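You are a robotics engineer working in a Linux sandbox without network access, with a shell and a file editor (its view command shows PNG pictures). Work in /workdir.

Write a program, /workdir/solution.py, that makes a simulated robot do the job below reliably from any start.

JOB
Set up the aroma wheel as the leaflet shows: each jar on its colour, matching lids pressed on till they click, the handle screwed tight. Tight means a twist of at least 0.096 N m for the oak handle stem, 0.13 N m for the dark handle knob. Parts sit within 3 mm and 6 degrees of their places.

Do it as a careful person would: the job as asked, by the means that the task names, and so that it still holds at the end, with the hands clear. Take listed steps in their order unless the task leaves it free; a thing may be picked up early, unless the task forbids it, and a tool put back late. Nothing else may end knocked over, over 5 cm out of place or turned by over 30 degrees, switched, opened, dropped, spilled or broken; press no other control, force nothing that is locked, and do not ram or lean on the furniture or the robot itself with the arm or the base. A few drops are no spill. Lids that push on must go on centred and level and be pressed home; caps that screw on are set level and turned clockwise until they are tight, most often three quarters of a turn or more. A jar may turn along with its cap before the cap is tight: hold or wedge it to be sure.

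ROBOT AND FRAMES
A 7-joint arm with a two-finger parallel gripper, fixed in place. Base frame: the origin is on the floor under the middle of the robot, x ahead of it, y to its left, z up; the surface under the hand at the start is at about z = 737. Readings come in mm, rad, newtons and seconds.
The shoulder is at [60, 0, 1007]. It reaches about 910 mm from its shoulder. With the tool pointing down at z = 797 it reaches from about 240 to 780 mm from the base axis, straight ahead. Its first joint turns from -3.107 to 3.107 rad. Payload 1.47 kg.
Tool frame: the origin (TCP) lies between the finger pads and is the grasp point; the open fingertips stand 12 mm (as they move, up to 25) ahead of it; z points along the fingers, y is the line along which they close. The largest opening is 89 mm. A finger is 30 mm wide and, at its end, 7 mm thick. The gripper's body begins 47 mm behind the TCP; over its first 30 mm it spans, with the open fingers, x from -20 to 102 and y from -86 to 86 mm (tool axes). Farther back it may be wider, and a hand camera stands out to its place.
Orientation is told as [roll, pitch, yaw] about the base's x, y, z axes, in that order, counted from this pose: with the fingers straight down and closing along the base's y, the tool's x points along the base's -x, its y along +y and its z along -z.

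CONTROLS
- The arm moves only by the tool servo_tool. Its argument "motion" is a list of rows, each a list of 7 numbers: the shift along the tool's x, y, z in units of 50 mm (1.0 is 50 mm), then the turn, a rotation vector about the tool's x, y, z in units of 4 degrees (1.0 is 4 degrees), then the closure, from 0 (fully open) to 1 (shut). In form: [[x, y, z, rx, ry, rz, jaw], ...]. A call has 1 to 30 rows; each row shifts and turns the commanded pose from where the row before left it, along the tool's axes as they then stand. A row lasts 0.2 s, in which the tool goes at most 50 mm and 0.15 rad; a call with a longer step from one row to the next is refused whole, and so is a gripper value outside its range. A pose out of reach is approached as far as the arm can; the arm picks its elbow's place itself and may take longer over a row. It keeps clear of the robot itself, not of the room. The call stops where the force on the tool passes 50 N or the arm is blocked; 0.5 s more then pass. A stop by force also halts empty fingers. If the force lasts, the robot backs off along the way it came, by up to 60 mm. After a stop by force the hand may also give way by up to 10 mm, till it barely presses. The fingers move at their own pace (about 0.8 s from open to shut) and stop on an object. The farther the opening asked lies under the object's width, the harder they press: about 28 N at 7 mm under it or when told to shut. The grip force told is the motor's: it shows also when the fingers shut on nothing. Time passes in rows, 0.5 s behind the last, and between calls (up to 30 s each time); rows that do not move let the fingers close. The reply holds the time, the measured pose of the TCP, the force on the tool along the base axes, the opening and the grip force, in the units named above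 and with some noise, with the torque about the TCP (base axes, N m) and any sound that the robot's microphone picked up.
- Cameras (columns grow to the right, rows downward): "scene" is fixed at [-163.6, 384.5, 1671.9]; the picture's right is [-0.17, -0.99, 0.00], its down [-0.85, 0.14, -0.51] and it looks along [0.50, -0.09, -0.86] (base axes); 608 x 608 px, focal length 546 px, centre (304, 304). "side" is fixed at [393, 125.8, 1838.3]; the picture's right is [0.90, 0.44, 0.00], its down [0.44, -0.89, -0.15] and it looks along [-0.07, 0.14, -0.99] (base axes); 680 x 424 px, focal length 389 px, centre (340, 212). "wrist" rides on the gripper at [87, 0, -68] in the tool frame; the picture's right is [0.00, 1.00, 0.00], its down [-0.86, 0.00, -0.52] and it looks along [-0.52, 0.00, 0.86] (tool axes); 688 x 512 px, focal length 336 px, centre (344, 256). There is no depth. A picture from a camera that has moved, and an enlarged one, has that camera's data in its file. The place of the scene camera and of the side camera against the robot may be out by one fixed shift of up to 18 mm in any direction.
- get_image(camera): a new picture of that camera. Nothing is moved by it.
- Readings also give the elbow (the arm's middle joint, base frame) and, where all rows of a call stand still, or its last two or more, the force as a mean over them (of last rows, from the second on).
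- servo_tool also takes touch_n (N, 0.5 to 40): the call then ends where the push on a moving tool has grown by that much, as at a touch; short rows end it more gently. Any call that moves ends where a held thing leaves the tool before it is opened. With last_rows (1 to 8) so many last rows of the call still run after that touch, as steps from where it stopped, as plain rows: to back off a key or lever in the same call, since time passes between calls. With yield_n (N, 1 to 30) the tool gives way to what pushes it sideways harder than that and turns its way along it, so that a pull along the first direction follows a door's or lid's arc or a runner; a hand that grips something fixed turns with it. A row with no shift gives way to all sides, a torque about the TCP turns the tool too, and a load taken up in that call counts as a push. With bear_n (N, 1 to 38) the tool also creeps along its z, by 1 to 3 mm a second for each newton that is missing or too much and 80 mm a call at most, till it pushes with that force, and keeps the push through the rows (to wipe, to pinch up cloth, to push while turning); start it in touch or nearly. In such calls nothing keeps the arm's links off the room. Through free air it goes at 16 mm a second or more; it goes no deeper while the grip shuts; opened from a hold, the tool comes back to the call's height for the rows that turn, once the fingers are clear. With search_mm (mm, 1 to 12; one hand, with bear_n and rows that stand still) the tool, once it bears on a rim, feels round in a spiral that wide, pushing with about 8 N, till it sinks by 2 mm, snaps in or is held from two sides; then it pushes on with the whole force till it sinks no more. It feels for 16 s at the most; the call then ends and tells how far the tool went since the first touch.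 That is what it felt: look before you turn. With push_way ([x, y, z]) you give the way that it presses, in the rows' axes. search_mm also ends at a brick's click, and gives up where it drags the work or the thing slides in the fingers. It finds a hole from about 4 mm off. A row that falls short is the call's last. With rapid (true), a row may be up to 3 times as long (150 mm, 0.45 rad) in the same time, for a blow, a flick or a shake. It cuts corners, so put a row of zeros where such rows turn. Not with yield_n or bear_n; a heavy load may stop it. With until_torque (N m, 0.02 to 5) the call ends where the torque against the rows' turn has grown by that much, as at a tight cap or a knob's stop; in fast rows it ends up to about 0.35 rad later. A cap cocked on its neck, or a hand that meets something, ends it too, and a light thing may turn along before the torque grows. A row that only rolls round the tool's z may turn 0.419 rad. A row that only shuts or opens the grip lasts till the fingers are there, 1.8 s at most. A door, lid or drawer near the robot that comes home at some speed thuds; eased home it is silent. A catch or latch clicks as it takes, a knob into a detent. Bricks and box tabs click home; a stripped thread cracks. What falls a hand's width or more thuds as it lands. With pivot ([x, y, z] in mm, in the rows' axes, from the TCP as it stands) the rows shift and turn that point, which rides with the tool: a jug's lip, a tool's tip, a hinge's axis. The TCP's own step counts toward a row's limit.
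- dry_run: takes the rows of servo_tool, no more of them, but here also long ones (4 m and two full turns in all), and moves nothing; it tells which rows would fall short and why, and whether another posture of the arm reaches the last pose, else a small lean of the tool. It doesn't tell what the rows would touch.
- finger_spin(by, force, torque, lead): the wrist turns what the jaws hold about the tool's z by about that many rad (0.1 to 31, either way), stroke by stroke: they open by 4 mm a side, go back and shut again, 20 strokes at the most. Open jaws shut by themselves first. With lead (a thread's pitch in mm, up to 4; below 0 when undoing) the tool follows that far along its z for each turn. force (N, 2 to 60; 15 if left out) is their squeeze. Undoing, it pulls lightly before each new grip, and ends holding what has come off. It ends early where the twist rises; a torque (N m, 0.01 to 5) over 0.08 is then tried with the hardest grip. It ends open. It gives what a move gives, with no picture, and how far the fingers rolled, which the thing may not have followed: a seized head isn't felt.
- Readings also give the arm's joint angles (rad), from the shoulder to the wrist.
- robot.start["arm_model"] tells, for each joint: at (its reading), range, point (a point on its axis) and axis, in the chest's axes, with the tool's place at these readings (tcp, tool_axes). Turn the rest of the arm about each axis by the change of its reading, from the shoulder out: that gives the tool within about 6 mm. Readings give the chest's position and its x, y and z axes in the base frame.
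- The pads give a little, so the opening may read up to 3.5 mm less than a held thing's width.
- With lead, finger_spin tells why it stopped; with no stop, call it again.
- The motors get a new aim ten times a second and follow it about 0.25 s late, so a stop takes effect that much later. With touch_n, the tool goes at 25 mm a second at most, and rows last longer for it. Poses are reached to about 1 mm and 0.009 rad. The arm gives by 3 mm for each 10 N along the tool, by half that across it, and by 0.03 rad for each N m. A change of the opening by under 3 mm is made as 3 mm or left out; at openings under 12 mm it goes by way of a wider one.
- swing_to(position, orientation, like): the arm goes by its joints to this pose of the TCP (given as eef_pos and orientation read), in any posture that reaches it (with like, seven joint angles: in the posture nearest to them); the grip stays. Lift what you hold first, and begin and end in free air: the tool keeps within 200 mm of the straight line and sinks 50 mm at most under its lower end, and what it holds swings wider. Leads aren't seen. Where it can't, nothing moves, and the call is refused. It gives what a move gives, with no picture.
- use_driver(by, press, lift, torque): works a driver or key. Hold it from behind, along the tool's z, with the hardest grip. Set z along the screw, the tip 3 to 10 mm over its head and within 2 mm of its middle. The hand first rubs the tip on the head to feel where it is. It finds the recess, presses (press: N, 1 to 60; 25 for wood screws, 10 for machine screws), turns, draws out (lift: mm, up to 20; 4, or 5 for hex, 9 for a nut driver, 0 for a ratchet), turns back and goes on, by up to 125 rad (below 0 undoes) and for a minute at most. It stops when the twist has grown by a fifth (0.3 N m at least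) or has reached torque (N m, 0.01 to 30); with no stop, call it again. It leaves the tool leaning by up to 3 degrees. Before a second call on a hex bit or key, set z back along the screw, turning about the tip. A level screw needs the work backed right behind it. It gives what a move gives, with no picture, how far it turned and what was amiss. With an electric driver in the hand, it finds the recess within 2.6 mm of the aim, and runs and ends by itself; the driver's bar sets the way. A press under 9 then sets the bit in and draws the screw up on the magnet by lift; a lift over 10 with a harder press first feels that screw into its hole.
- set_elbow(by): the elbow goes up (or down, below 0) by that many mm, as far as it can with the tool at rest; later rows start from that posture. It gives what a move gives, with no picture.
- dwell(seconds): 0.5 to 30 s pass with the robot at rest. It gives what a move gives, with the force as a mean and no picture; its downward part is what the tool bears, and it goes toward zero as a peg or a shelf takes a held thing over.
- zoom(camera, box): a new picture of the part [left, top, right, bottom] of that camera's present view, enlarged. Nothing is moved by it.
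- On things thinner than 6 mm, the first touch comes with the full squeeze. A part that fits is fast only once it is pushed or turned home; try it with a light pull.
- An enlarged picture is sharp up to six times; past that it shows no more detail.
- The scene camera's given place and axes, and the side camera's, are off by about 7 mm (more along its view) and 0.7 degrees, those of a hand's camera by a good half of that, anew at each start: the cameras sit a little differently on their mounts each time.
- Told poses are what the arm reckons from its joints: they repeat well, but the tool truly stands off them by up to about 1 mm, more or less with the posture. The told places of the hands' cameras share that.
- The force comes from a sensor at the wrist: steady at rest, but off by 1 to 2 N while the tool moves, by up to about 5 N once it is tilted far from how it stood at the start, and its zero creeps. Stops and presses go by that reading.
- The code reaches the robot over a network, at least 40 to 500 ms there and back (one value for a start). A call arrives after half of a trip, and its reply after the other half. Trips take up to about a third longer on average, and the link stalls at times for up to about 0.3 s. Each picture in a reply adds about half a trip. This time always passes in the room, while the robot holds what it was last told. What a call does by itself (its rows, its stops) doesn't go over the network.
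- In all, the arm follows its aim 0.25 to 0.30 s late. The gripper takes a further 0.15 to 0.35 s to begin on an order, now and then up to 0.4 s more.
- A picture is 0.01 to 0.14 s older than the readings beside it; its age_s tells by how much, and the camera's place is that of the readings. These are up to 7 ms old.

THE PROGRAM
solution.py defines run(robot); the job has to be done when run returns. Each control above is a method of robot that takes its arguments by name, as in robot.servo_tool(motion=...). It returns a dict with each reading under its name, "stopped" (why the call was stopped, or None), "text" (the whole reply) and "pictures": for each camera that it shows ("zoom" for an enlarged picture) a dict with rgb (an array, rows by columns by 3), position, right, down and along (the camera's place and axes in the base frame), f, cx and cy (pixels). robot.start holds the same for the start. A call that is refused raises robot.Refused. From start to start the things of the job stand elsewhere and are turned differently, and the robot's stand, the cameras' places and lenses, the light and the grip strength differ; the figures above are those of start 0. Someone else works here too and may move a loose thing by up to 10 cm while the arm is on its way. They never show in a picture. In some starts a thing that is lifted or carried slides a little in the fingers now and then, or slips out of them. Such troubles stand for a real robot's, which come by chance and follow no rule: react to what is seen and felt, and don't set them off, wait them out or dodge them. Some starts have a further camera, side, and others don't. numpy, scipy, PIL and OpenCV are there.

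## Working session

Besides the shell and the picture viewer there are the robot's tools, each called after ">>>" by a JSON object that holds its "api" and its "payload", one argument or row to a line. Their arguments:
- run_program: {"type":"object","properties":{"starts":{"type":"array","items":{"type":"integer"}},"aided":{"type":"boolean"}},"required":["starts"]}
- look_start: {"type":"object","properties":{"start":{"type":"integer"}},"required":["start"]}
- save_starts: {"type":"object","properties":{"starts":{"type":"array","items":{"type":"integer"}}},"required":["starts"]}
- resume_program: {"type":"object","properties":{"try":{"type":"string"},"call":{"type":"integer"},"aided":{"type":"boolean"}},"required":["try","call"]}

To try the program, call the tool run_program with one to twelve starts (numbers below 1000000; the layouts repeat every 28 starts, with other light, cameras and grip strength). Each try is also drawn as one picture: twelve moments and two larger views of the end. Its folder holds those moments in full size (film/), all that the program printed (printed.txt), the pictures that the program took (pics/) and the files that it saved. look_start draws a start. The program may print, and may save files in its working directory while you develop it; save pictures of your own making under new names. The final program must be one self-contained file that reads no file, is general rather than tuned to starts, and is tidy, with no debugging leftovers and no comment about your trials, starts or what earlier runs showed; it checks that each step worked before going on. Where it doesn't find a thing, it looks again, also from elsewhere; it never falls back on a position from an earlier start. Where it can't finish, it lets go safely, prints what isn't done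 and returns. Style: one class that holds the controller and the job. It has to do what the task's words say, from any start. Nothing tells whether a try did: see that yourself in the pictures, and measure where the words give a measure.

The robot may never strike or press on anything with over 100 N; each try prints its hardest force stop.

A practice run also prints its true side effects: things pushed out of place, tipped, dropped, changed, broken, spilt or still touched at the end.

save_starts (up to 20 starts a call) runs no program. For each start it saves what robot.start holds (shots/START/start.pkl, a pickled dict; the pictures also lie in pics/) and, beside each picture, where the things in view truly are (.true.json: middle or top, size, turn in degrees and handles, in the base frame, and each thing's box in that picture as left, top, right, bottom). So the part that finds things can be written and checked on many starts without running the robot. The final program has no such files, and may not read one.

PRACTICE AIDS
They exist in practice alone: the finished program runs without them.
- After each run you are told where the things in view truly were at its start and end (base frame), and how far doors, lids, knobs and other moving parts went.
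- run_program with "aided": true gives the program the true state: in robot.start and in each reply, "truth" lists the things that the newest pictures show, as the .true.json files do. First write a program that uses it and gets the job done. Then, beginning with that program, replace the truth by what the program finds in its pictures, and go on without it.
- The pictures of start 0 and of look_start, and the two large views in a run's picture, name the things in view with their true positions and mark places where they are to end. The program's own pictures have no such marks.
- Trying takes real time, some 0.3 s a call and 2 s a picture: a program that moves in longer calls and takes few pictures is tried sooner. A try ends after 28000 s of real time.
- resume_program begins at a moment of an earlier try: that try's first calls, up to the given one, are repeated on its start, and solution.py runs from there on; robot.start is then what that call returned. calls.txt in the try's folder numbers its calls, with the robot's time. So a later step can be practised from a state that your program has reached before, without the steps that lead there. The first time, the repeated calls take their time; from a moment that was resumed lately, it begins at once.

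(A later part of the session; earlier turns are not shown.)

```bash
cd /workdir && cat dev/p2_vision.py
```

```text
    # ------------------------------------------------------------------ pictures

    def mount(self, view, error):
        """Sets the view's place and axes from the told ones and the camera's error on its mount."""
        view.origin = view.told_origin + view.told_axes @ error[:3]
        view.axes = view.told_axes @ turn(error[3:])
        return view

    def make_view(self, picture, on_hand):
        left, _, right = np.linalg.svd(np.column_stack([picture["right"], picture["down"], picture["along"]]))
        rgb = cv2.GaussianBlur(np.asarray(picture["rgb"], dtype=np.float32), (0, 0), 0.7)
        view = SimpleNamespace(rgb=rgb, f=picture["f"], centre=np.array([picture["cx"], picture["cy"]]) - 0.5,
                               told_origin=np.array(picture["position"], dtype=float), told_axes=left @ right,
                               clear=np.ones(rgb.shape[:2], np.uint8), masks=None)
        self.mount(view, self.camera_error if on_hand else np.zeros(6))
        if on_hand:
            for box in hand_boxes(self.opening)[:9]:
                corners = np.stack(np.meshgrid(*(box + [[-1], [1]]).T), axis=-1).reshape(-1, 3)
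                self.fill(view.clear, self.project(view, self.position + corners @ self.axes.T), 0)
        return view

    def shoot(self, camera="wrist"):
        return self.make_view(self.robot.get_image(camera=camera)["pictures"][camera], camera == "wrist")

    def magnify(self, view, points):
        """An enlarged picture of the points from where the hand's view was just taken."""
        pixels = self.project(view, points)
        size = np.array(view.rgb.shape[1::-1])
        box = np.clip([pixels.min(axis=0) - 45, pixels.max(axis=0) + 25], 0, size).astype(int)
        return self.make_view(self.robot.zoom(camera="wrist", box=box.ravel().tolist())["pictures"]["zoom"], True)

    @staticmethod
    def project(view, points):
        local = (points - view.origin) @ view.axes
        return view.centre + view.f * local[..., :2] / np.maximum(local[..., 2:], 1.0)

    @staticmethod
    def cast(view, pixels, height):
        """Where the pixels' rays meet the level plane at that height."""
        flat = (np.asarray(pixels) - view.centre) / view.f
        rays = np.concatenate([flat, np.ones_like(flat[..., :1])], axis=-1) @ view.axes.T
        return view.origin + rays * (height - view.origin[2]) / np.minimum(rays[..., 2:], -1e-3)

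    @staticmethod
    def sample(image, pixels):
        """The image's values at a 2-D array of pixels; zero outside it."""
        return cv2.remap(image, np.clip(pixels, -9, 9999).astype(np.float32), None, cv2.INTER_LINEAR)

    @staticmethod
    def fill(mask, pixels, value):
        hull = cv2.convexHull(np.round(np.clip(pixels.reshape(-1, 2), -3000, 3000) * 8).astype(np.int32))
        cv2.fillConvexPoly(mask, hull, value, shift=3)

    @staticmethod
    def chroma(rgb):
        """Two opponent colours (red-green, yellow-blue) that do not depend on brightness."""
        red, green, blue = np.moveaxis(np.asarray(rgb, dtype=np.float32), -1, 0)
        total = red + green + blue + 12
        return np.stack([(red - green) / total, (red + green - 2 * blue) / total / np.float32(3 ** 0.5)], axis=-1)

    @staticmethod
    def grid(centre, reach, cell):
        """A level square of points round the centre."""
        steps = np.arange(-reach, reach + cell / 2, cell)
        x, y = np.meshgrid(steps, steps)
        return centre + np.stack([x, y, np.zeros_like(x)], axis=-1)

    def view_pose(self, target, heading, lean, distance):
        axes = hand_axes(heading, lean)
        return target - axes @ (CAMERA_PLACE + CAMERA_AXIS * distance), axes

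    # ------------------------------------------------------------------ the wheel

    def spot_wheel(self, views, centre, reach, cell):
        """Matches the wheel's colours against the views seen from above: (score, middle, yaw)."""
        points = self.grid(np.r_[centre[:2], self.table + WHEEL_HEIGHT], reach, cell)
        maps = []
        for view in views:
            pixels = self.project(view, points)
            maps.append(self.sample(self.chroma(view.rgb) * view.clear[..., None], pixels))
        patch = self.grid(np.zeros(3), cell * (PRINT_OUTER // cell), cell)
        printed = (span(patch) > PRINT_INNER) & (span(patch) < PRINT_OUTER)
        colours = self.chroma([PAINT[name] for name in SECTORS])
        colours -= colours.mean(axis=0)
        best = (-1.0, None, None)
        for yaw in np.radians(np.arange(0, 360, 5)):
            sector = ((np.arctan2(patch[..., 1], patch[..., 0]) - yaw) // (np.pi / 4)).astype(int) % 8
            template = (colours[sector] * printed[..., None]).astype(np.float32)
            score = cv2.matchTemplate(sum(maps), template, cv2.TM_CCORR) / (template ** 2).sum()
            row, column = np.add(np.unravel_index(score.argmax(), score.shape), len(patch) // 2)
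            if score.max() > best[0]:
                best = (score.max(), points[row, column], yaw)
        return best

    @staticmethod
    def wheel_print(pose):
        """Points on the borders of the coloured sectors, with directions from the black into the colour."""
        borders = pose[3] + np.radians(np.arange(0, 360, 45))
        inner = level((borders[:, None] + np.radians(np.arange(4.5, 41, 6))).ravel())
        outer = level((borders[:, None] + np.radians(np.arange(2.5, 43, 2.5))).ravel())
        points, normals = [inner * PRINT_INNER, outer * PRINT_OUTER], [inner, -outer]
        for radius in np.arange(40, 113, 6):
            for side in (1, -1):
                normals.append(level(borders + side * np.pi / 2))
                points.append(level(borders) * radius + normals[-1] * (0.4 + 0.008 * radius))
        return np.vstack(points) + pose[:3], np.vstack(normals)

    def image_normals(self, view, points, tangents, outward):
        pixels = self.project(view, points)
        normals = unit((self.project(view, points + tangents * 0.1) - pixels)[:, ::-1] * [1, -1])
        sense = np.sign(((self.project(view, points + outward * 0.1) - pixels) * normals).sum(axis=1))
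        return pixels, normals * sense[:, None]

    @staticmethod
    def peaks(strength, offsets):
        """For each row of strengths: the offset of its peak, its height, and whether it is a true peak."""
        index = strength[:, 1:-1].argmax(axis=1) + 1
        before, peak, after = (strength[np.arange(len(index)), index + shift] for shift in (-1, 0, 1))
        between = 0.5 * (before - after) / np.minimum(before - 2 * peak + after, -1e-6)
        return offsets[index] + between * (offsets[1] - offsets[0]), peak, (peak >= before) & (peak >= after)

    def wheel_edges(self, view, pose, reach):
        """Looks for the printed edges within `reach` pixels of where they should be."""
        points, outward = self.wheel_print(pose)
        pixels, normals = self.image_normals(view, points, np.cross(outward, UP), outward)
        offsets = np.arange(-reach, reach + 0.01, 0.25)
        probes = pixels[:, None] + normals[:, None] * offsets[:, None]
        value = self.sample(view.rgb, probes).max(axis=2)
        shift, height, found = self.peaks(value[:, 4:] - value[:, :-4], offsets[2:-2])
        found &= (height > 3) & self.sample(view.clear, probes).all(axis=1)
        return (pixels + normals * shift[:, None])[found], normals[found], found

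    def wheel_misfit(self, view, pose, edges):
        pixels, normals, found = edges
        return ((self.project(view, self.wheel_print(pose)[0][found]) - pixels) * normals).sum(axis=1)

    def fit_wheel(self, view, pose, reaches, height_known=True):
        """Fits the wheel's (x, y, z, yaw) to one view. Gives the pose and how many edge points agree with it."""
        guess, freedom = pose, np.array([50, 50, 0.01 if height_known else 50, 1])
        for reach in reaches:
            edges = self.wheel_edges(view, pose, reach)
            pose = least_squares(lambda x: np.r_[self.wheel_misfit(view, x, edges), (x - guess) / freedom], pose,
                                 loss="soft_l1", f_scale=reach / 10, x_scale=freedom).x
        return pose, int((np.abs(self.wheel_misfit(view, pose, edges)) < 0.7).sum())

    def find_wheel(self):
        """Finds the wheel roughly in the first pictures, else by looking round with the hand camera."""
        views = [self.make_view(picture, name == "wrist") for name, picture in self.robot.start["pictures"].items()]
        ahead = bearing(self.position - SHOULDER)
        for angle in ahead + np.array([0.0, 0.5, -0.5, 1.0, -1.0]):
            score, middle, _ = self.spot_wheel(views, SHOULDER, 900, 6.0)
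            if score > 0.3:
                view = self.look_at(middle, bearing(middle - SHOULDER) + 1.5, 0.3, 330)
                score, middle, yaw = self.spot_wheel([view], middle, 300, 3.0)
                if score > 0.4:
                    self.hub, self.wheel_yaw = middle - UP * WHEEL_HEIGHT, yaw
                    return
            views = [self.look_over(angle), self.shoot("scene")]
        raise RuntimeError("the wheel was not found")

    def calibrate(self, near_views, wide_views):
        """Fits the hand camera's error, the wheel's pose and the table's height to views from several sides."""
        views, edges = list(near_views), []
        for view in views:
            _, middle, yaw = self.spot_wheel([view], self.hub, 170, 2.0)
            pose, _ = self.fit_wheel(view, np.r_[middle, yaw], (12, 8, 5, 3), height_known=False)
            edges.append(self.wheel_edges(view, pose, 3))
        guess = state = np.r_[pose, np.zeros(6)]
        freedom = np.array([50, 50, 50, 1, 5, 5, 5, 0.02, 0.02, 0.02])

        def misfit(x):
            gaps = [self.wheel_misfit(self.mount(view, x[4:]), x[:4], seen) for view, seen in zip(views, edges)]
            return np.concatenate(gaps + [(x - guess) / freedom])

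        for reach in (2.5, 6, 4, 2.5, 2.5):
            state = least_squares(misfit, state, loss="soft_l1", f_scale=0.3, x_scale=freedom).x
            if reach > 2.5:
                views = near_views + wide_views
            edges = [self.wheel_edges(self.mount(view, state[4:]), state[:4], reach) for view in views]
        self.camera_error, self.wheel_yaw = state[4:], state[3]
        self.hub = state[:3] - UP * WHEEL_HEIGHT
        self.table = self.hub[2]
        shares = [(np.abs(self.wheel_misfit(view, state[:4], seen)) < 0.7).mean()
                  for view, seen in zip(views, edges) if seen[2].sum() > 100]
        self.say("shares", np.array(shares))  # DEBUG
        return len(shares) > len(near_views) and np.percentile(shares, 25) > 0.5

    def look_at(self, target, heading, lean, distance):
        self.straighten_arm()
        self.travel(*self.off_the_walls(*self.view_pose(target, heading, lean, distance)))
        return self.shoot()

    def look_over(self, angle, radius=500.0, height=440.0):
        """A wide view down on the table; straight down, unless it is close to the robot."""
        return self.look_at(self.on_table(angle, radius), angle, min(0.5, (radius - 150) / 500), height)

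    def on_table(self, angle, radius):
        """The point on the table at that bearing and distance from the robot."""
        return np.r_[SHOULDER[:2], self.table] + level(angle) * radius
```

```bash
cd /workdir && cat dev/p3_parts.py
```

```text
    # ------------------------------------------------------------------ colours and outlines

    def learn_wood(self, views):
        """Takes the wood's colour from the table round the wheel."""
        ring = self.hub + level(np.arange(0, 6.28, 0.05))[None] * np.arange(135, 175, 8)[:, None, None]
        colours = [self.sample(view.rgb, pixels)[self.sample(view.clear, pixels) > 0]
                   for view, pixels in ((view, self.project(view, ring)) for view in views)]
        self.wood = np.median(self.chroma(np.vstack(colours)), axis=0)

    def learn_wheel(self, views):
        """Maps, by the mm in the wheel's own frame, where the bare wheel shows each of the parts' colours."""
        cells = self.grid(UP * WHEEL_HEIGHT, WHEEL_MAP_REACH, 1.0)
        points = self.hub + cells @ turn(UP * self.wheel_yaw).T
        for colour in {part.colour for part in self.parts}:
            shown = np.max([self.sample(self.masks(view)[colour], self.project(view, points)) for view in views], axis=0)
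            self.wheel_colours[colour] = cv2.dilate(shown * (span(cells) < WHEEL_MAP_REACH), np.ones((3, 3)))

    def masks(self, view):
        """For each colour name, the pixels that have it once the picture is balanced on the wood round them."""
        if view.masks is None:
            small = cv2.resize(view.rgb, None, fx=0.25, fy=0.25, interpolation=cv2.INTER_AREA)
            on_wood = (np.linalg.norm(self.chroma(small) - self.wood, axis=2) < 0.03).astype(np.float32)
            usual = np.median(small[on_wood > 0], axis=0) if on_wood.any() else WOOD
            on_wood *= small.sum(axis=2) > 0.55 * usual.sum()
            local = cv2.GaussianBlur(small * on_wood[..., None], (0, 0), 12) + 0.01 * usual
            local /= cv2.GaussianBlur(on_wood, (0, 0), 12)[..., None] + 0.01
            balanced = cv2.GaussianBlur(view.rgb, (0, 0), 0.7) / cv2.resize(local, view.rgb.shape[1::-1]) * WOOD
            chroma, light = self.chroma(balanced), balanced.sum(axis=2) / WOOD.sum()
            tint, off_wood = chroma - NEUTRAL, chroma - self.chroma(WOOD)
            hue, saturation = np.degrees(np.arctan2(tint[..., 1], tint[..., 0])), np.linalg.norm(tint, axis=2)
            masks = {name: (hue > low) & (hue <= high) & (saturation > least) & (saturation < most)
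                     for name, (low, high, least, most) in HUES.items()}
            masks["oak"] &= (off_wood @ [1.0, -0.1] > 0.013) & (light > 0.3)
            masks["white"] = (saturation < 0.05) & (light > 0.6)
            masks["dark"] = (light < 0.5) & ((saturation < 0.06) | ((saturation < 0.22) & (hue > -20) & (hue < 75)))
            masks["wood"] = (np.linalg.norm(off_wood, axis=2) < 0.035) & (light > 0.5)
            view.masks = {name: mask.astype(np.uint8) * view.clear for name, mask in masks.items()}
        return view.masks

    def table_map(self, views, cells, name):
        """For each cell on the table: the share of the views that show the named colour there."""
        shown, seen = np.zeros((2, *cells.shape[:2]), np.float32)
        for view in views:
            pixels = self.project(view, cells)
            shown += self.sample(self.masks(view)[name], pixels)
            seen += self.sample(view.clear, pixels)
        return shown / np.maximum(seen, 1)

    @staticmethod
    def body_points(kind, foot, axis, piece=0, share=1.0):
        """Points on rings round a piece's axis, at that share of its radius and length."""
        radii, heights = np.array(SHAPES[kind][piece], dtype=float).T
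        steps = (heights[0] + heights[-1]) / 2 + np.linspace(-0.5, 0.5, 5) * (heights[-1] - heights[0]) * share
        ring = across(axis, np.arange(12) * np.pi / 6) * radii.max() * share
        return (foot + steps[:, None, None] * axis + ring).reshape(-1, 3)

    @staticmethod
    def outline(kind, foot, axis, eye):
        """The part's outline as seen from the eye: points on it, and outward directions square to the sight."""
        spokes = across(axis, np.arange(40) * np.pi / 20)
        side = unit(np.cross(axis, eye - foot))
        front = np.cross(side, axis)
        outline = []
        for piece in SHAPES[kind]:
            profile = np.array([(0, piece[0][1]), *piece, (0, piece[-1][1])], dtype=float)
            faces = unit(np.diff(profile, axis=0)[:, ::-1] * [1, -1])
            rows = []
            for (radius, height), below, above in zip(piece, faces, faces[1:]):
                points = foot + axis * height + spokes * radius
                facing = [((spokes * face[0] + axis * face[1]) * (eye - points)).sum(axis=1) for face in (below, above)]
                outward = spokes * (below[0] + above[0]) + axis * (below[1] + above[1])
                rows.extend(np.stack([points, np.cross(spokes, axis), outward], axis=1)[facing[0] * facing[1] < 0])
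            radius = profile[:, 0].max()
            wall = profile[profile[:, 0] == radius, 1]
            slant = radius / max((eye - foot) @ front, 1e-6)
            if slant < 1:
                for spoke in front * slant + side * np.sqrt(1 - slant ** 2) * [[1], [-1]]:
                    rows.extend([foot + axis * height + spoke * radius, axis, spoke]
                                for height in np.arange(wall.min() + 1, wall.max(), 2.5))
            rows = np.array(rows)
            rays = rows[:, :1] + unit(rows[:, :1] - eye) * np.arange(-90, 90, 2.0)[:, None] - foot
            for other in (np.array(other).T for other in SHAPES[kind] if other is not piece):
                reach = np.interp(rays @ axis, other[1], other[0], left=0, right=0)
                rows = rows[~(np.linalg.norm(np.cross(rays, axis), axis=2) < reach).any(axis=1)]
            outline.append(rows)
        points, tangents, outward = np.vstack(outline).transpose(1, 0, 2)
        normals = unit(np.cross(tangents, points - eye))
        return points, normals * np.sign((normals * outward).sum(axis=1))[:, None]

    def edge_points(self, kind, foot, axis, eye):
        """The outline and the rings on the part's top, where that shows."""
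        points, normals = ([array] for array in self.outline(kind, foot, axis, eye))
        top, spokes = foot + axis * height_of(kind), across(axis, np.arange(24) * np.pi / 12)
        for radius in TOP_RINGS[kind] if axis @ unit(eye - top) > 0.2 else ():
            points.append(top + spokes * radius)
            normals.append(unit(np.cross(np.cross(spokes, axis), points[-1] - eye)))
        return np.vstack(points), np.vstack(normals)

    def fit_part(self, view, kind, foot, axis, shifts, turns=(), pivot=None, reach=4.0):
        """Lays the part's edges on the picture's, free along `shifts` and about `turns`: foot, axis, agreement."""
        shifts, turns = np.reshape(shifts, (-1, 3)), np.reshape(turns, (-1, 3))
        pivot = foot + axis * height_of(kind) / 2 if pivot is None else pivot
        pitch, half = 0.1, 120
        blur = int(max(4, np.linalg.norm(view.origin - foot) / view.f / pitch))
        for limit in (reach, 1.0):
            points, normals = self.edge_points(kind, foot, axis, view.origin)
            offsets = np.arange(-half - blur, half + blur + 1) * pitch
            probes = self.project(view, points[:, None] + normals[:, None] * offsets[:, None])
            rgb, clear = self.sample(view.rgb, probes), self.sample(view.clear, probes)
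            look = np.dstack([self.chroma(rgb) * 4, np.log(rgb.sum(axis=2) + 30) * 0.7])
            slope = np.linalg.norm(look[:, 2 * blur:] - look[:, :-2 * blur], axis=2)
            slope *= clear[:, 2 * blur:] * clear[:, :-2 * blur]
            sharp = slope ** 2 / (maximum_filter1d(slope, 5 * blur, axis=1) ** 2 + 0.05 ** 2)
            effect = np.hstack([normals @ shifts.T, np.cross(points - pivot, normals) @ turns.T / 30])
            ticks = np.linspace(-limit, limit, 17)
            changes = np.stack(np.meshgrid(*[ticks] * effect.shape[1]), axis=-1).reshape(-1, effect.shape[1])
            index = np.clip(np.round(changes @ effect.T / pitch).astype(int), -half, half) + half
            scores = sharp[np.arange(len(points)), index].mean(axis=1)
            change = changes[scores.argmax()]
            shift, spin = change[:len(shifts)] @ shifts, turn(change[len(shifts):] @ turns / 30)
            foot, axis, pivot = pivot + shift + spin @ (foot - pivot), spin @ axis, pivot + shift
        return foot, axis, scores.max()

    def fit_resting(self, view, kind, foot, axis):
        return self.fit_part(view, kind, foot, axis, np.eye(3)[:2], () if stands(axis) else UP)

    def shares(self, view, points, *names):
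        """For each row of points: the share in sight and, of these, the shares with each named colour."""
        pixels = self.project(view, points)
        seen = self.sample(view.clear, pixels).mean(axis=1)
        return [seen] + [self.sample(self.masks(view)[name], pixels).mean(axis=1) / np.maximum(seen, 0.01)
                         for name in names]

    def in_sight(self, view, kind, foot, axis):
        """The share of a part so placed that is in the picture and not behind the hand."""
        return self.shares(view, self.body_points(kind, foot, axis, share=1.2)[None])[0][0]

    def likeness(self, part, views, feet, axis):
        """How well, from 0 to 1, the views show this part with its foot at each of the places."""
        foot = feet.mean(axis=0)
        shifts = (feet - foot)[:, None]
        top = foot + axis * height_of(part.kind)
        total, weights = np.zeros(len(feet)), np.full(len(feet), 1e-12)
        for view in views:
            edge, outward = self.outline(part.kind, foot, axis, view.origin)
            body = np.vstack([self.body_points(part.kind, foot, axis, share=0.6), edge - outward * 2])
            pad_shows = part.kind == "jar" and axis @ unit(view.origin - top) > 0.4
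            if pad_shows:
                rays = view.origin - body
                on_top = body + rays * ((top - body) @ axis / (rays @ axis))[:, None]
                body = body[np.linalg.norm(on_top - top, axis=1) > 10.5]
            seen, inside, bare = self.shares(view, body + shifts, part.colour, "wood")
            _, outside, wood = self.shares(view, edge + outward * 3.5 + shifts, part.colour, "wood")
            inside = np.minimum(1.4 * inside, np.maximum(inside, 1 - bare))
            if pad_shows:
                inside *= 0.4 + 0.6 * self.shares(view, top + across(axis, np.arange(6.0)) * 4 + shifts, "white")[1]
            if part.kind == "stem":
                stud = self.body_points("stem", foot, axis, piece=1, share=0.6)
                inside *= 0.7 + 0.3 * self.shares(view, stud + shifts, "brass")[1]
            weight = (seen > 0.8) / np.linalg.norm(view.origin - foot) ** 3
            total += weight * (inside - outside) * np.minimum(1, wood / 0.35)
            weights += weight
        return total / weights

    def orient(self, part, views, foot, axis):
        """The foot and axis, turned end for end if need be: a lid's foot is hollow, the collar's is its lower face."""
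        middle, half = middle_of(part.kind, foot, axis), height_of(part.kind) / 2
        votes = {"collar": axis[2], "lid": 0.01 * axis @ part.axis}.get(part.kind, 0.0)
        self.hollow = []  # DEBUG
        for view in views if part.kind == "lid" else ():
            facing = axis @ unit(view.origin - middle)
            if abs(facing) > 0.3:
                end = middle + axis * half * np.sign(facing)
                rings = end + across(axis, np.arange(24) * np.pi / 12) * [[[14.3]], [[10.3]]]
                rim, inside = np.log(self.sample(view.rgb, self.project(view, rings)).sum(axis=2) + 10)
                self.hollow += [round(facing, 2), round(float(np.median(np.abs(rim - inside))), 2)]  # DEBUG
                votes += facing * (0.17 - np.median(np.abs(rim - inside)))
        return (foot, axis) if votes >= 0 else (middle + axis * half, -axis)

    # ------------------------------------------------------------------ finding the parts

    def is_vacant(self, points, part):
        """Where the part's middle could be: off the wheel, the leaflet and the other parts."""
        vacant = (span(points - self.hub) > WHEEL_RADIUS + 4) & (self.leaflet_distance(points) > 4)
        for other in self.parts:
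            if other is not part and other.foot is not None:
                vacant &= span(points - middle_of(other.kind, other.foot, other.axis)) > 22
        return vacant

    def is_on_wheel(self, kind, foot, axis):
        return span(self.body_points(kind, foot, axis) - self.hub).min() < WHEEL_RADIUS - 4

    def search(self, part, views, centre, reach, axes):
        """Each likely (score, foot, axis) for the part on the table within `reach` of the centre."""
        half = height_of(part.kind) / 2
        cells = self.grid(np.r_[centre[:2], self.table + breadth(part.kind, axes[0], UP) / 2], reach, 2.5)
        hits, wood = (self.table_map(views, cells, name) for name in (part.colour, "wood"))
        blobs = (uniform_filter(hits, 11) - uniform_filter(hits, 27)) * uniform_filter(wood, 27)
        blobs *= self.is_vacant(cells, part)
        candidates, least = [], max(0.03, 0.15 * blobs.max())
        for _ in range(6):
            if blobs.max() < least:
                break
            near = span(cells - cells[np.unravel_index(blobs.argmax(), blobs.shape)]) < 12 + 0.7 * half
            blobs[near] = 0
            middles = cells[near][self.is_vacant(cells[near], part)]
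            poses = []
            for axis in axes:
                scores = self.likeness(part, views, middles - axis * half, axis)
                poses.append((scores.max(), middles[scores.argmax()] - axis * half, axis))
            poses.sort(key=lambda pose: -pose[0])
            candidates += poses[:1] + [pose for pose in poses if pose[2] @ poses[0][2] < 0][:1]
        return [(score, *pose) for score, *pose in candidates if score > 0.45 and not self.is_on_wheel(part.kind, *pose)]

    def sight(self, part, views, centre, reach, attitudes=None):
        """The best (merit, foot, axis) that the views show for a part on the table; no merit where they show none."""
        best, needed = (0.0, None, None), 1.05
        part.score, part.agree = 0, 0  # DEBUG
        for axes in attitudes or resting_axes(part.kind):
            for score, foot, axis in self.search(part, views, centre, reach, axes):
                nearest = sorted(views, key=lambda view: -self.in_sight(view, part.kind, foot, axis) ** 4
                                 / np.linalg.norm(view.origin - foot))
                for view in nearest[:3]:
                    *pose, agreement = self.fit_resting(view, part.kind, foot, axis)
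                    if score + agreement > part.score + part.agree: part.score, part.agree = score, agreement  # DEBUG
                    if agreement > (0.45 if axis @ part.axis > 0.9 else 0.53) and score + agreement > max(best[0], needed):
                        best = (score + agreement, *pose)
            if best[0] > 1.4:
                break
            needed = max(needed, best[0] + 0.1)
        return best

    def find_again(self, part, view):
        """Finds a part in a near view, resting as it did; one that was just inspected need only cover its place."""
        axes = [part.axis] if stands(part.axis) else level(bearing(part.axis) + np.array([0.0, -0.17, 0.17]))
        merit, foot, axis = self.sight(part, [view], part.foot, 130, [axes])
        body = self.body_points(part.kind, part.foot, part.axis, share=0.7)
        _, coloured, bare = self.shares(view, body[None], part.colour, "wood")
        self.cover = (coloured[0], bare[0])  # DEBUG
        if merit:
            part.foot, part.axis = self.orient(part, [view], foot, axis)
        elif not self.wary or bare[0] - coloured[0] > 0.4:
            part.foot = None
        return part.foot is not None

    def settle(self, part, views):
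        """Tells from enlarged views of a part on the table how it rests, and notes its pose, or that it is gone."""
        kind, best = part.kind, (1.1, None, part.axis)
        middle = middle_of(kind, part.foot, part.axis)
        views = [view for view in views if self.in_sight(view, kind, part.foot, part.axis) > 0.9]
        self.ranking = []  # DEBUG
        self.say("views", len(views))  # DEBUG
        if not views:
            return
        for axis in sum(resting_axes(kind), []):
            cells = self.grid(np.r_[middle[:2], self.table + breadth(kind, axis, UP) / 2], 20, 2.0)
            feet = cells.reshape(-1, 3) - axis * height_of(kind) / 2
            scores = self.likeness(part, views, feet, axis)
            merit, foot = scores.max(), feet[scores > scores.max() - 0.03].mean(axis=0)
            for view in views:
                foot, axis, agreement = self.fit_resting(view, kind, foot, axis)
                merit += 2 * agreement / len(views)
            self.ranking.append((merit, scores.max(), axis))  # DEBUG
            if merit > best[0]:
                best = (merit, foot, axis)
        part.foot, part.axis = best[1:] if best[1] is None else self.orient(part, views, *best[1:])

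    def clear_of_parts(self, view):
        """The pixels that show neither the hand nor a part whose place is known."""
        clear = view.clear.copy()
        for part in self.parts:
            if part.foot is not None:
                for piece in range(len(SHAPES[part.kind])):
                    self.fill(clear, self.project(view, self.body_points(part.kind, part.foot, part.axis, piece, 1.2)), 0)
        if self.held:
            self.fill(clear, self.project(view, self.body_points(self.held.part.kind, *self.held_pose(), share=1.3)), 0)
        return clear

    def stray_view(self, view, colour):
        """A view of the wheel in which the colour counts in full only where neither the wheel nor a known part has it."""
        masks, hidden = self.masks(view), self.clear_of_parts(view) < view.clear
        face = self.cast(view, np.dstack(np.indices(view.clear.shape)[::-1]), self.table + WHEEL_HEIGHT)
        cells = ((face - self.hub) @ turn(UP * self.wheel_yaw))[..., :2] + WHEEL_MAP_REACH
        unsure = hidden | (self.sample(self.wheel_colours[colour], cells) * masks[colour] > 0)
        stray = np.where(unsure, 0.3, masks[colour]).astype(np.float32)
        bare = ((stray == 0) > masks["white"]) * view.clear
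        return SimpleNamespace(**{**vars(view), "masks": {**masks, colour: stray, "wood": bare}})

    def find_on_wheel(self, part, views):
        """Searches the views for a part that has fallen on the wheel, in any pose, and notes that pose."""
        kind, views = part.kind, [self.stray_view(view, part.colour) for view in views]
        layers = [self.grid(self.hub + UP * height, WHEEL_RADIUS + 40, 3.0) for height in np.arange(9, 136, 3.0)]
        votes = [np.mean([self.sample(view.masks[part.colour], self.project(view, layer)) for view in views], axis=0)
                 for layer in layers]
        cells = np.reshape(layers, (-1, 3))[np.argsort(-uniform_filter(votes, 7), axis=None)[:600]]
        candidates = []
        for rise in np.radians(np.arange(-90, 91, 15)):
            for angle in np.linspace(0, 2 * np.pi, int(24 * np.cos(rise)) + 1, endpoint=False):
                axis = level(angle) * np.cos(rise) + UP * np.sin(rise)
                feet = cells - axis * height_of(kind) / 2
                scores = self.likeness(part, views, feet, axis)
                for index in np.argsort(-scores)[:20]:
                    body = self.body_points(kind, feet[index], axis)
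                    if min(self.room(body).min(), body[:, 2].min() - self.table) > -4:
                        candidates.append((scores[index], feet[index], axis))
                        break
        best = (0.0,)
        for score, foot, axis in sorted(candidates, key=lambda candidate: -candidate[0])[:40]:
            merit = score
            for view in views:
                foot, axis, agreement = self.fit_part(view, kind, foot, axis, view.axes.T[:2], view.axes.T[2], reach=2.5)
                merit += 2 * agreement / len(views)
            if score > 0.35 and merit > best[0]:
                best = (merit, foot, axis)
                part.score, part.agree = score, (merit - score) / 2  # DEBUG
        if best[0] > 1.3:
            part.foot, part.axis = self.orient(part, views, *best[1:])

    # ------------------------------------------------------------------ the leaflet and the walls

    def find_leaflet(self, views):
        """Finds the leaflet's lower edge as the straight border of paper beyond the wheel."""
        cells = self.grid(self.hub, 600, 3.0)
        paper = self.table_map(views, cells, "white") - self.table_map(views, cells, "wood")
        sideways, away = np.meshgrid(np.arange(-540, 541, 3.0), np.arange(120, 480, 3.0))
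        best = -np.inf
        for angle in bearing(self.hub - SHOULDER) + np.arange(-1.2, 1.2, 0.01):
            points = self.hub + away[..., None] * level(angle) + sideways[..., None] * level(angle + np.pi / 2)
            strip = self.sample(paper, (points - cells[0, 0])[..., :2] / 3)
            border = np.minimum(strip[4:] + strip[3:-1], -strip[:-4] - strip[1:-3])
            score = cv2.blur(border, (int(LEAFLET_WIDTH / 3) + 1, 1))
            if score.max() > best:
                best = score.max()
                self.leaflet = (points[2:-2][np.unravel_index(score.argmax(), score.shape)], level(angle))
        self.say("leaflet", best)  # DEBUG

    def leaflet_distance(self, points):
        """How far the points are from the leaflet and the room under and behind it."""
        middle, back = self.leaflet
        offset = points - middle
        ahead = offset[..., 2] * np.cos(LEAFLET_SLOPE) - offset @ back * np.sin(LEAFLET_SLOPE)
        beside = np.abs(offset @ np.cross(UP, back)) - LEAFLET_WIDTH / 2
        return np.maximum.reduce([ahead, beside, offset[..., 2] - LEAFLET_LENGTH * np.sin(LEAFLET_SLOPE)])

    def find_bounds(self, views):
        """Notes the room that is sure to be free of walls: over the table's wood and from there to the robot."""
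        cells = self.grid(self.hub, 800, 5.0)
        wood = (self.table_map(views, cells, "wood") > 0.4).astype(np.uint8)
        _, labels, boxes, _ = cv2.connectedComponentsWithStats(cv2.morphologyEx(wood, cv2.MORPH_OPEN, np.ones((7, 7))))
        large = boxes[:, cv2.CC_STAT_AREA] > 1000
        points = [cells[(labels > 0) & large[labels]], SHOULDER + level(np.arange(12) * np.pi / 6) * 400]
        self.bounds = ConvexHull(np.vstack(points)[:, :2]).equations

    def wall_room(self, position, axes):
        """How far the hand and wrist stay within the room that is sure to be free of walls and the robot's mast."""
        arm = posture(position, axes)
        joints = np.vstack([position + np.array([[0, 0, -60], [35, 0, -80]]) @ axes.T, arm.flange, arm.wrist])
        from_mast = (MAST_BEARING - bearing((joints - SHOULDER).T).max()) * 300
        return min(from_mast, -(joints[:, :2] @ self.bounds[:, :2].T + self.bounds[:, 2]).max() - LINK_RADIUS)

    def off_the_walls(self, position, axes):
        """The pose, swung round the robot's base toward the wheel as far as the walls call for."""
        while self.wall_room(position, axes) < 0:
            astray = wrap(bearing(self.hub - SHOULDER) - bearing(position - SHOULDER))
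            if abs(astray) < 0.02:
                break
            spin = turn(UP * 0.01 * np.sign(astray))
            position, axes = SHOULDER + spin @ (position - SHOULDER), spin @ axes
        return position, axes
```

```bash
cd /workdir && cat dev/p4_plan.py
```

```text
    # ------------------------------------------------------------------ keeping track

    def loose_parts(self):
        return [part for part in self.parts if not part.fitted and (self.held is None or part is not self.held.part)]

    def sweep(self, offset=0.0):
        """Wide views all along the table: a far row, a near one, and two along its near edge."""
        self.ask_opening(NARROW_OPENING)
        ahead = bearing(self.hub - SHOULDER) + offset
        way = -1 if bearing(self.position - SHOULDER) > ahead else 1
        return ([self.look_over(ahead + way * side, 610) for side in (-0.8, -0.4, 0.0, 0.4, 0.8)]
                + [self.look_over(ahead + way * side, 440) for side in (0.6, 0.0, -0.6)]
                + [self.look_at(self.on_table(ahead + way * side, 380), ahead - way * side * 4, 0.25, 400)
                   for side in (-0.3, 0.3)])

    def is_gone(self, part, views):
        """Whether views from above show that a part is no longer at its place on the table."""
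        if part.foot is None or self.is_on_wheel(part.kind, part.foot, part.axis):
            return False
        views = [view for view in views if unit(view.origin - part.foot)[2] > 0.65
                 and self.in_sight(view, part.kind, part.foot, part.axis) == 1]
        return bool(views) and self.likeness(part, views, part.foot[None], part.axis)[0] < 0.3

    def take_stock(self, views, searches=(), known=None):
        """Carries out the searches (part, centre, reach) and finds the parts that are no longer in place.

        Those that show most plainly are noted first, so that they are not taken for others.
        """
        searches = list(searches) + [(part, part.foot, 160) for part in self.loose_parts()
                                     if part is not known and self.is_gone(part, views)]
        sightings = [(self.sight(part, views, *area), part, area) for part, *area in searches]
        for (merit, foot, axis), part, area in sorted(sightings, key=lambda sighting: -sighting[0][0]):
            if merit and not self.is_vacant(middle_of(part.kind, foot, axis), part):
                merit, foot, axis = self.sight(part, views, *area)
            if len(searches) < 9 or merit < 1.4 or part.kind == "stem": self.say("stock", part.name, "%.2f %.2f" % (part.score, part.agree), part.foot, foot, axis)  # DEBUG
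            if merit:
                part.foot, part.axis = foot, axis

    def survey(self):
        """Finds the wheel, calibrates the hand camera on it, and finds the leaflet and the parts."""
        self.ask_opening(FULL_OPENING)
        self.find_wheel()
        top, outward = self.hub + UP * WHEEL_HEIGHT, bearing(self.hub - SHOULDER)
        near_views = [self.look_at(top, outward + side, lean, 235)
                      for side, lean in ((1.6, 0.0), (0.8, 0.4), (0.0, 0.0), (-1.6, 0.0))]
        wide_views = self.sweep()
        if not self.calibrate(near_views, wide_views[:-2]):
            self.camera_error, self.table = np.zeros(6), NOMINAL_TABLE
            raise RuntimeError("the pictures of the wheel do not agree")
        self.learn_wood(near_views)
        self.learn_wheel(near_views)
        self.find_leaflet(wide_views)
        self.find_bounds(wide_views)
        self.take_stock(wide_views, [(part, self.hub, 640) for part in self.parts])
        places = [part.foot for part in self.parts if part.foot is not None]
        places += list(self.hub + level(np.arange(12) * np.pi / 6) * WHEEL_RADIUS)
        self.work_area = cv2.convexHull(np.array([place[:2] for place in places], dtype=np.float32))

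    def look_for(self, part):
        """Looks for a part that is not where it was thought to be: round the hand, on the wheel, all over the table."""
        centre = self.position
        self.ask_opening(NARROW_OPENING)
        radius = np.clip(span(centre - SHOULDER), 400, 640)
        views = [self.look_over(bearing(centre - SHOULDER) + side, radius) for side in (-0.2, 0.2)]
        self.take_stock(views, [(part, centre, 300)])
        for offset in (0.2, -0.2, 0.0):
            if part.foot is not None:
                return
            self.look_for_wheel()
            outward = bearing(self.hub - SHOULDER) + offset
            self.find_on_wheel(part, [self.look_at(self.hub, outward + side, 0.25, 300) for side in (1.7, 0.0, -1.7)])
            if part.foot is None:
                alike = [other for other in self.loose_parts() if other.foot is None or other.colour == part.colour]
                for other in alike:
                    other.foot = None
                self.take_stock(self.sweep(offset), [(other, self.hub, 700) for other in alike])
        if part.foot is None:
            raise LookupError(f"the {part.name} is nowhere to be seen")

    def inspect(self, part):
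        """Looks closely at a part on the table, from two sides and from above."""
        middle = middle_of(part.kind, part.foot, part.axis)
        angle, radius = bearing(middle - SHOULDER), span(middle - SHOULDER)
        surround = middle + level(np.arange(8) * np.pi / 4) * height_of(part.kind) * 0.6
        self.ask_opening(NARROW_OPENING)
        views = []
        for side, short in ((-190, 170), (190, 170), (0, 30)):
            distance = np.clip(radius - short, min(radius - 60, 380), 640)
            views.append(self.magnify(self.look_over(angle + side / max(distance, 380), distance, 330), surround))
        self.settle(part, views)

    def seat(self, colour):
        """The middle of that colour's ring, on the wheel's face."""
        angle = self.wheel_yaw + (SECTORS.index(colour) + 0.5) * np.pi / 4
        return self.hub + level(angle) * SEAT_CIRCLE + UP * WHEEL_HEIGHT

    def home(self, part):
        """Where the part's foot belongs."""
        if part.kind in HANDLE_LEVELS:
            return self.hub + UP * HANDLE_LEVELS[part.kind]
        return self.seat(part.colour) + UP * (LID_LEVEL if part.kind == "lid" else 0)

    def track_wheel(self, view, pose=None):
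        """Refits the wheel to what the view shows of its print. Tells whether it was about where expected."""
        pose = np.r_[self.hub + UP * WHEEL_HEIGHT, self.wheel_yaw] if pose is None else pose
        view = SimpleNamespace(**{**vars(view), "clear": self.clear_of_parts(view)})
        expected = self.sample(view.clear, self.project(view, self.wheel_print(pose)[0][None])).sum()
        pose, agreeing = self.fit_wheel(view, pose, (8, 5, 3, 2))
        self.wheel_quality = (agreeing, int(expected))  # DEBUG
        if agreeing < max(50, 0.5 * expected):
            return False
        self.hub, self.wheel_yaw = np.r_[pose[:2], self.table], pose[3]
        for part in self.parts:
            if part.fitted:
                part.foot = self.home(part)
        return True

    def look_for_wheel(self):
        for side in (0.0, 0.25, -0.25):
            view = self.look_at(self.hub, bearing(self.hub - SHOULDER) + side, 0.4, 380)
            _, middle, yaw = self.spot_wheel([view], self.hub, 280, 2.0)
            if self.track_wheel(view, np.r_[middle, yaw]):
                return
        raise RuntimeError("the wheel was lost from sight")

    def is_holding(self):
        return self.held is not None and self.reply["finger_force"] > 5 and self.opening > 3

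    def held_pose(self):
        """The held part's foot and axis in the base frame."""
        return self.position + self.axes @ self.held.foot, self.axes @ self.held.axis

    def view_of_held(self, view):
        close = self.magnify(view, self.outline(self.held.part.kind, *self.held_pose(), view.origin)[0])
        close.clear[:] = 1
        return close

    def track_held(self, view):
        """Measures how the held part has slid and swung in the fingers; a big change has to show plainly."""
        if not self.is_holding():
            raise RuntimeError(f"the {self.held.part.name} is not in the fingers")
        kind, (foot, axis) = self.held.part.kind, self.held_pose()
        close, hinge = self.view_of_held(view), self.axes[:, 1]
        slides = np.arange(0, min(31, height_of(kind)), 6)

        def merit(fit):
            return fit[2] - abs(fit[0][2] - foot[2]) / 200 - min(0.12, np.linalg.norm(fit[1] - axis) * 5)

        best = max((self.fit_part(close, kind, foot - UP * slide, axis, [UP, hinge * 0.4]) for slide in slides), key=merit)
        if best[2] < 0.5:
            centred = foot + hinge * (hinge @ (best[0] - foot))
            pads = centred + axis * (axis @ (self.position + self.axes[:, 2] * 15 - foot))
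            swung = [self.fit_part(close, kind, pads + spin @ (centred - pads) - UP * slide, spin @ axis, UP, hinge, pads)
                     for spin in turn(hinge * np.arange(-0.4, 0.5, 0.2)[:, None]) for slide in slides]
            best = max([best] + swung, key=merit)
        self.say("held", kind, self.axes.T @ (best[0] - foot), "%.1f %.2f" % (np.degrees(turn_between(axis, best[1]) @ hinge), best[2]))  # DEBUG
        if best[2] > 0.42:
            self.held.foot, self.held.axis = self.axes.T @ (best[0] - self.position), self.axes.T @ best[1]

    # ------------------------------------------------------------------ planning

    def moving_points(self, opening):
        """Points on the hand and on what it holds, also once that has slid, in the tool frame."""
        points = [hand_points(round(opening))]
        if self.held:
            kind, foot, axis = self.held.part.kind, self.held.foot, self.held.axis
            points += [self.body_points(kind, foot - axis * slide, axis) for slide in (0, min(12, height_of(kind) / 4))]
        return np.vstack(points)

    def room(self, points, ignore=None):
        """How far each point is from the wheel, the leaflet and the parts."""
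        bodies = [(self.seat(colour), UP, SEAT_RADIUS, SEAT_HEIGHT) for colour in SECTORS]
        bodies += [(part.foot, part.axis, radius_of(part.kind), height_of(part.kind))
                   for part in self.parts if part.foot is not None and part is not ignore]
        low, high = points.min(axis=0) - 130, points.max(axis=0) + 130
        gaps = [cylinder_distance(points, *body) for body in bodies if (low < body[0]).all() and (body[0] < high).all()]
        gaps += [cylinder_distance(points, self.hub, UP, WHEEL_RADIUS, WHEEL_HEIGHT), self.leaflet_distance(points)]
        return np.min(gaps, axis=0)

    def clearance(self, position, axes, opening, part):
        """The least room round the hand and forearm at work on a part; below zero where the pose cannot be taken."""
        arm, local = posture(position, axes), hand_points(round(opening))
        links = [arm.flange, arm.wrist] + [arm.wrist - arm.forearm * length for length in (70, 140)]
        points = np.vstack([position + local @ axes.T, links])
        if not (arm.easy and posture(position + UP * 70, axes).easy) or points[:, 2].min() < self.table - 3:
            return -100.0
        margins = np.r_[np.where(local[:, 2] < -30, 3.0, 0.0), np.full(len(links), LINK_RADIUS)]
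        over_table = (points[:, 2] - self.table - margins)[margins > 0]
        return min((self.room(points, part) - margins).min(), over_table.min(), self.wall_room(position, axes))

    @staticmethod
    def standing_grasp(part, heading, lean, shift):
        """The tool pose that takes a standing part by its wall; leaning fingers take a low one at their corners."""
        axes, base = hand_axes(heading, lean), part.foot + part.axis * height_of(part.kind) * (part.axis[2] < 0)
        aside = shift or (-10 * np.tan(lean) if part.kind in ("jar", "stem") else min(11.0, 35 * lean))
        height = max(GRIP_LEVELS[part.kind], min(2.0, GRIP_LEVELS[part.kind]) + (15 - aside) * np.sin(lean))
        return base + UP * height - axes @ [-aside, 0, tip_ahead(2 * radius_of(part.kind))], axes

    def standing_grasps(self, part):
        """Each (merit, pose, opening) for a standing part; leaning or off centre only where that is called for."""
        outward, width = bearing(part.foot - SHOULDER), 2 * radius_of(part.kind)
        options, most_room, leans = [], 0.0, (0.0, 0.2, 0.35, 0.5, 0.65, 0.8, 0.95)
        for shift, lean in product((0.0, 11.0, -11.0), leans):
            for roll in np.arange(-2.7, 2.71, 0.15):
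                pose = self.standing_grasp(part, outward + roll, lean, shift)
                for gap in (18, 9):
                    room = min(self.clearance(*pose, width + gap, part), gap / 2 + 1)
                    most_room = max(most_room, room)
                    if room > 0.5:
                        options.append((room - abs(roll) * 0.8 - lean * 4 - abs(shift) / 4, pose, width + gap))
            if most_room > 3.5 and (part.axis[2] > 0 or lean == leans[-1]):
                break
        return options

    @staticmethod
    def lying_grasp(part, axes):
        """The tool position that takes a lying part, by its wall or its ends, with the tips clear of what it lies on."""
        width, middle = breadth(part.kind, part.axis, axes[:, 1]), middle_of(part.kind, part.foot, part.axis)
        by_ends = abs(part.axis @ axes[:, 1]) > 0.7
        centre = middle if by_ends else part.foot + part.axis * LYING_GRIP_LEVELS[part.kind]
        centre = centre + axes[:, 0] * 11 * axes[2, 0]
        tips = centre + np.array([(x, y, 0) for x in (-16, 16) for y in (-width / 2 - 13, width / 2 + 13)]) @ axes.T
        floor = middle[2] - breadth(part.kind, part.axis, UP) / 2
        depth = min(12.0, (tips[:, 2].min() - floor - 1.8) / -axes[2, 2])
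        if part.axis @ axes[:, 2] < -0.5:
            centre = centre - part.axis * min(0.0, ((tips + axes[:, 2] * depth - part.foot) @ part.axis).min())
        return centre + axes[:, 2] * (depth - tip_ahead(width)) if depth > 2 else None

    def lying_grasps(self, part):
        """Each (merit, pose, opening) for a lying part, best pitched toward its top and not swayed round its axis."""
        ways = [(0.0, sway) for sway in np.radians([0, 10, -10, 18, -18])]
        if height_of(part.kind) < FULL_OPENING - 20:
            ways.append((np.pi / 2, 0.0))
        options = []
        for (skew, sway), pitch, roll in product(ways, np.radians(np.arange(-55, 66, 10)), (0.0, np.pi)):
            axes = turn(part.axis * sway) @ hand_axes(bearing(-part.axis) + skew, pitch) @ turn(UP * roll)
            position, opening = self.lying_grasp(part, axes), breadth(part.kind, part.axis, axes[:, 1]) + 14
            room = -np.inf if position is None else self.clearance(position, axes, opening, part)
            if room > 1:
                awkward = abs(pitch) + 1 if skew else abs(pitch - 0.75) + 2 * abs(sway)
                options.append((min(room, 10) - 10 * awkward, (position, axes), opening))
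        return options

    def free_spots(self, near):
        """Places on the table, among where the parts were laid out, with the most room first."""
        cells = self.grid(self.hub, 460, 20.0).reshape(-1, 3)
        radii = span(cells - SHOULDER)
        inside = np.array([cv2.pointPolygonTest(self.work_area, tuple(cell[:2]), True) > 20 for cell in cells])
        cells = cells[inside & (radii > 330) & (radii < 660)]
        room = self.room(cells + UP * 10)
        toward_mast = np.maximum(0, bearing((cells - SHOULDER).T) - MAST_BEARING / 2)
        order = np.argsort(span(cells - near) / 15 + 150 * toward_mast - np.minimum(room, 85))
        spots = []
        for cell in cells[order[room[order] > 35]]:
            if all(span(cell - spot) > 45 for spot in spots):
                spots.append(cell)
        return spots[:10]

    @staticmethod
    def pose_for(hold, foot, axis, heading):
        """The tool pose, turned least from pointing down with that heading, that puts a held part so."""
        axes = hand_axes(heading)
        axes = turn(turn_between(axes @ hold.axis, axis)) @ axes
        return foot - axes @ hold.foot, axes

    @staticmethod
    def hold_of(part, position, axes):
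        return SimpleNamespace(part=part, foot=axes.T @ (part.foot - position), axis=axes.T @ part.axis)

    def can_be_raised(self, laid, part):
        """Whether the part, once laid down so, leaves room for the pitched grasp that stands it up."""
        poses = [hand_axes(bearing(-laid.axis), np.radians(45)) @ turn(UP * roll) for roll in (0.0, np.pi)]
        poses = [(self.lying_grasp(laid, axes), axes) for axes in poses]
        return any(position is not None and self.clearance(position, axes, 2 * radius_of(part.kind) + 14, part) > 5
                   for position, axes in poses)

    def plan_set_down(self, hold, spots, attitude):
        """The tool pose that puts a part, so held, on one of the spots: upright (1), lying (0) or upside down (-1)."""
        kind, best = hold.part.kind, (-np.inf, None)
        for rank, spot in enumerate(spots):
            outward = bearing(spot - SHOULDER)
            for heading in outward + np.arange(-3.0, 3.1, 0.3):
                axis = UP * attitude if attitude else level(bearing(hand_axes(heading) @ hold.axis))
                if abs(axis @ level(outward)) > 0.4:
                    continue
                foot = spot + (UP * breadth(kind, axis, UP) - axis * height_of(kind)) / 2
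                position, axes = self.pose_for(hold, foot, axis, heading)
                room = min(self.clearance(position, axes, breadth(kind, axis, axes[:, 1]) + 20, hold.part),
                           self.room(foot + axis * height_of(kind) * [[0], [1]], hold.part).min() - radius_of(kind))
                merit = min(room, 20) - rank - abs(posture(position, axes).roll)
                if room > 4 and merit > best[0] and not attitude:
                    merit -= 0 if self.can_be_raised(SimpleNamespace(kind=kind, foot=foot, axis=axis), hold.part) else 25
                if room > 4 and merit > best[0]:
                    best = (merit, (position, axes))
            if best[0] > 16 - rank:
                break
        return best[1]

    def plan_grasp(self, part):
        """The best pose and opening to take a part, if possible such that it can be put down more upright."""
        options = self.standing_grasps(part) if stands(part.axis) else self.lying_grasps(part)
        if not options:
            return None
        options.sort(key=lambda option: -option[0])
        attitude = round(part.axis[2])
        if attitude < 1:
            spots, tried = self.free_spots(part.foot), set()
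            for _, pose, opening in options:
                hold = self.hold_of(part, *pose)
                way = tuple(hold.axis.round(2))
                if way not in tried and self.plan_set_down(hold, spots, attitude + 1):
                    return pose, opening
                tried.add(way)
        return options[0][1:]
```

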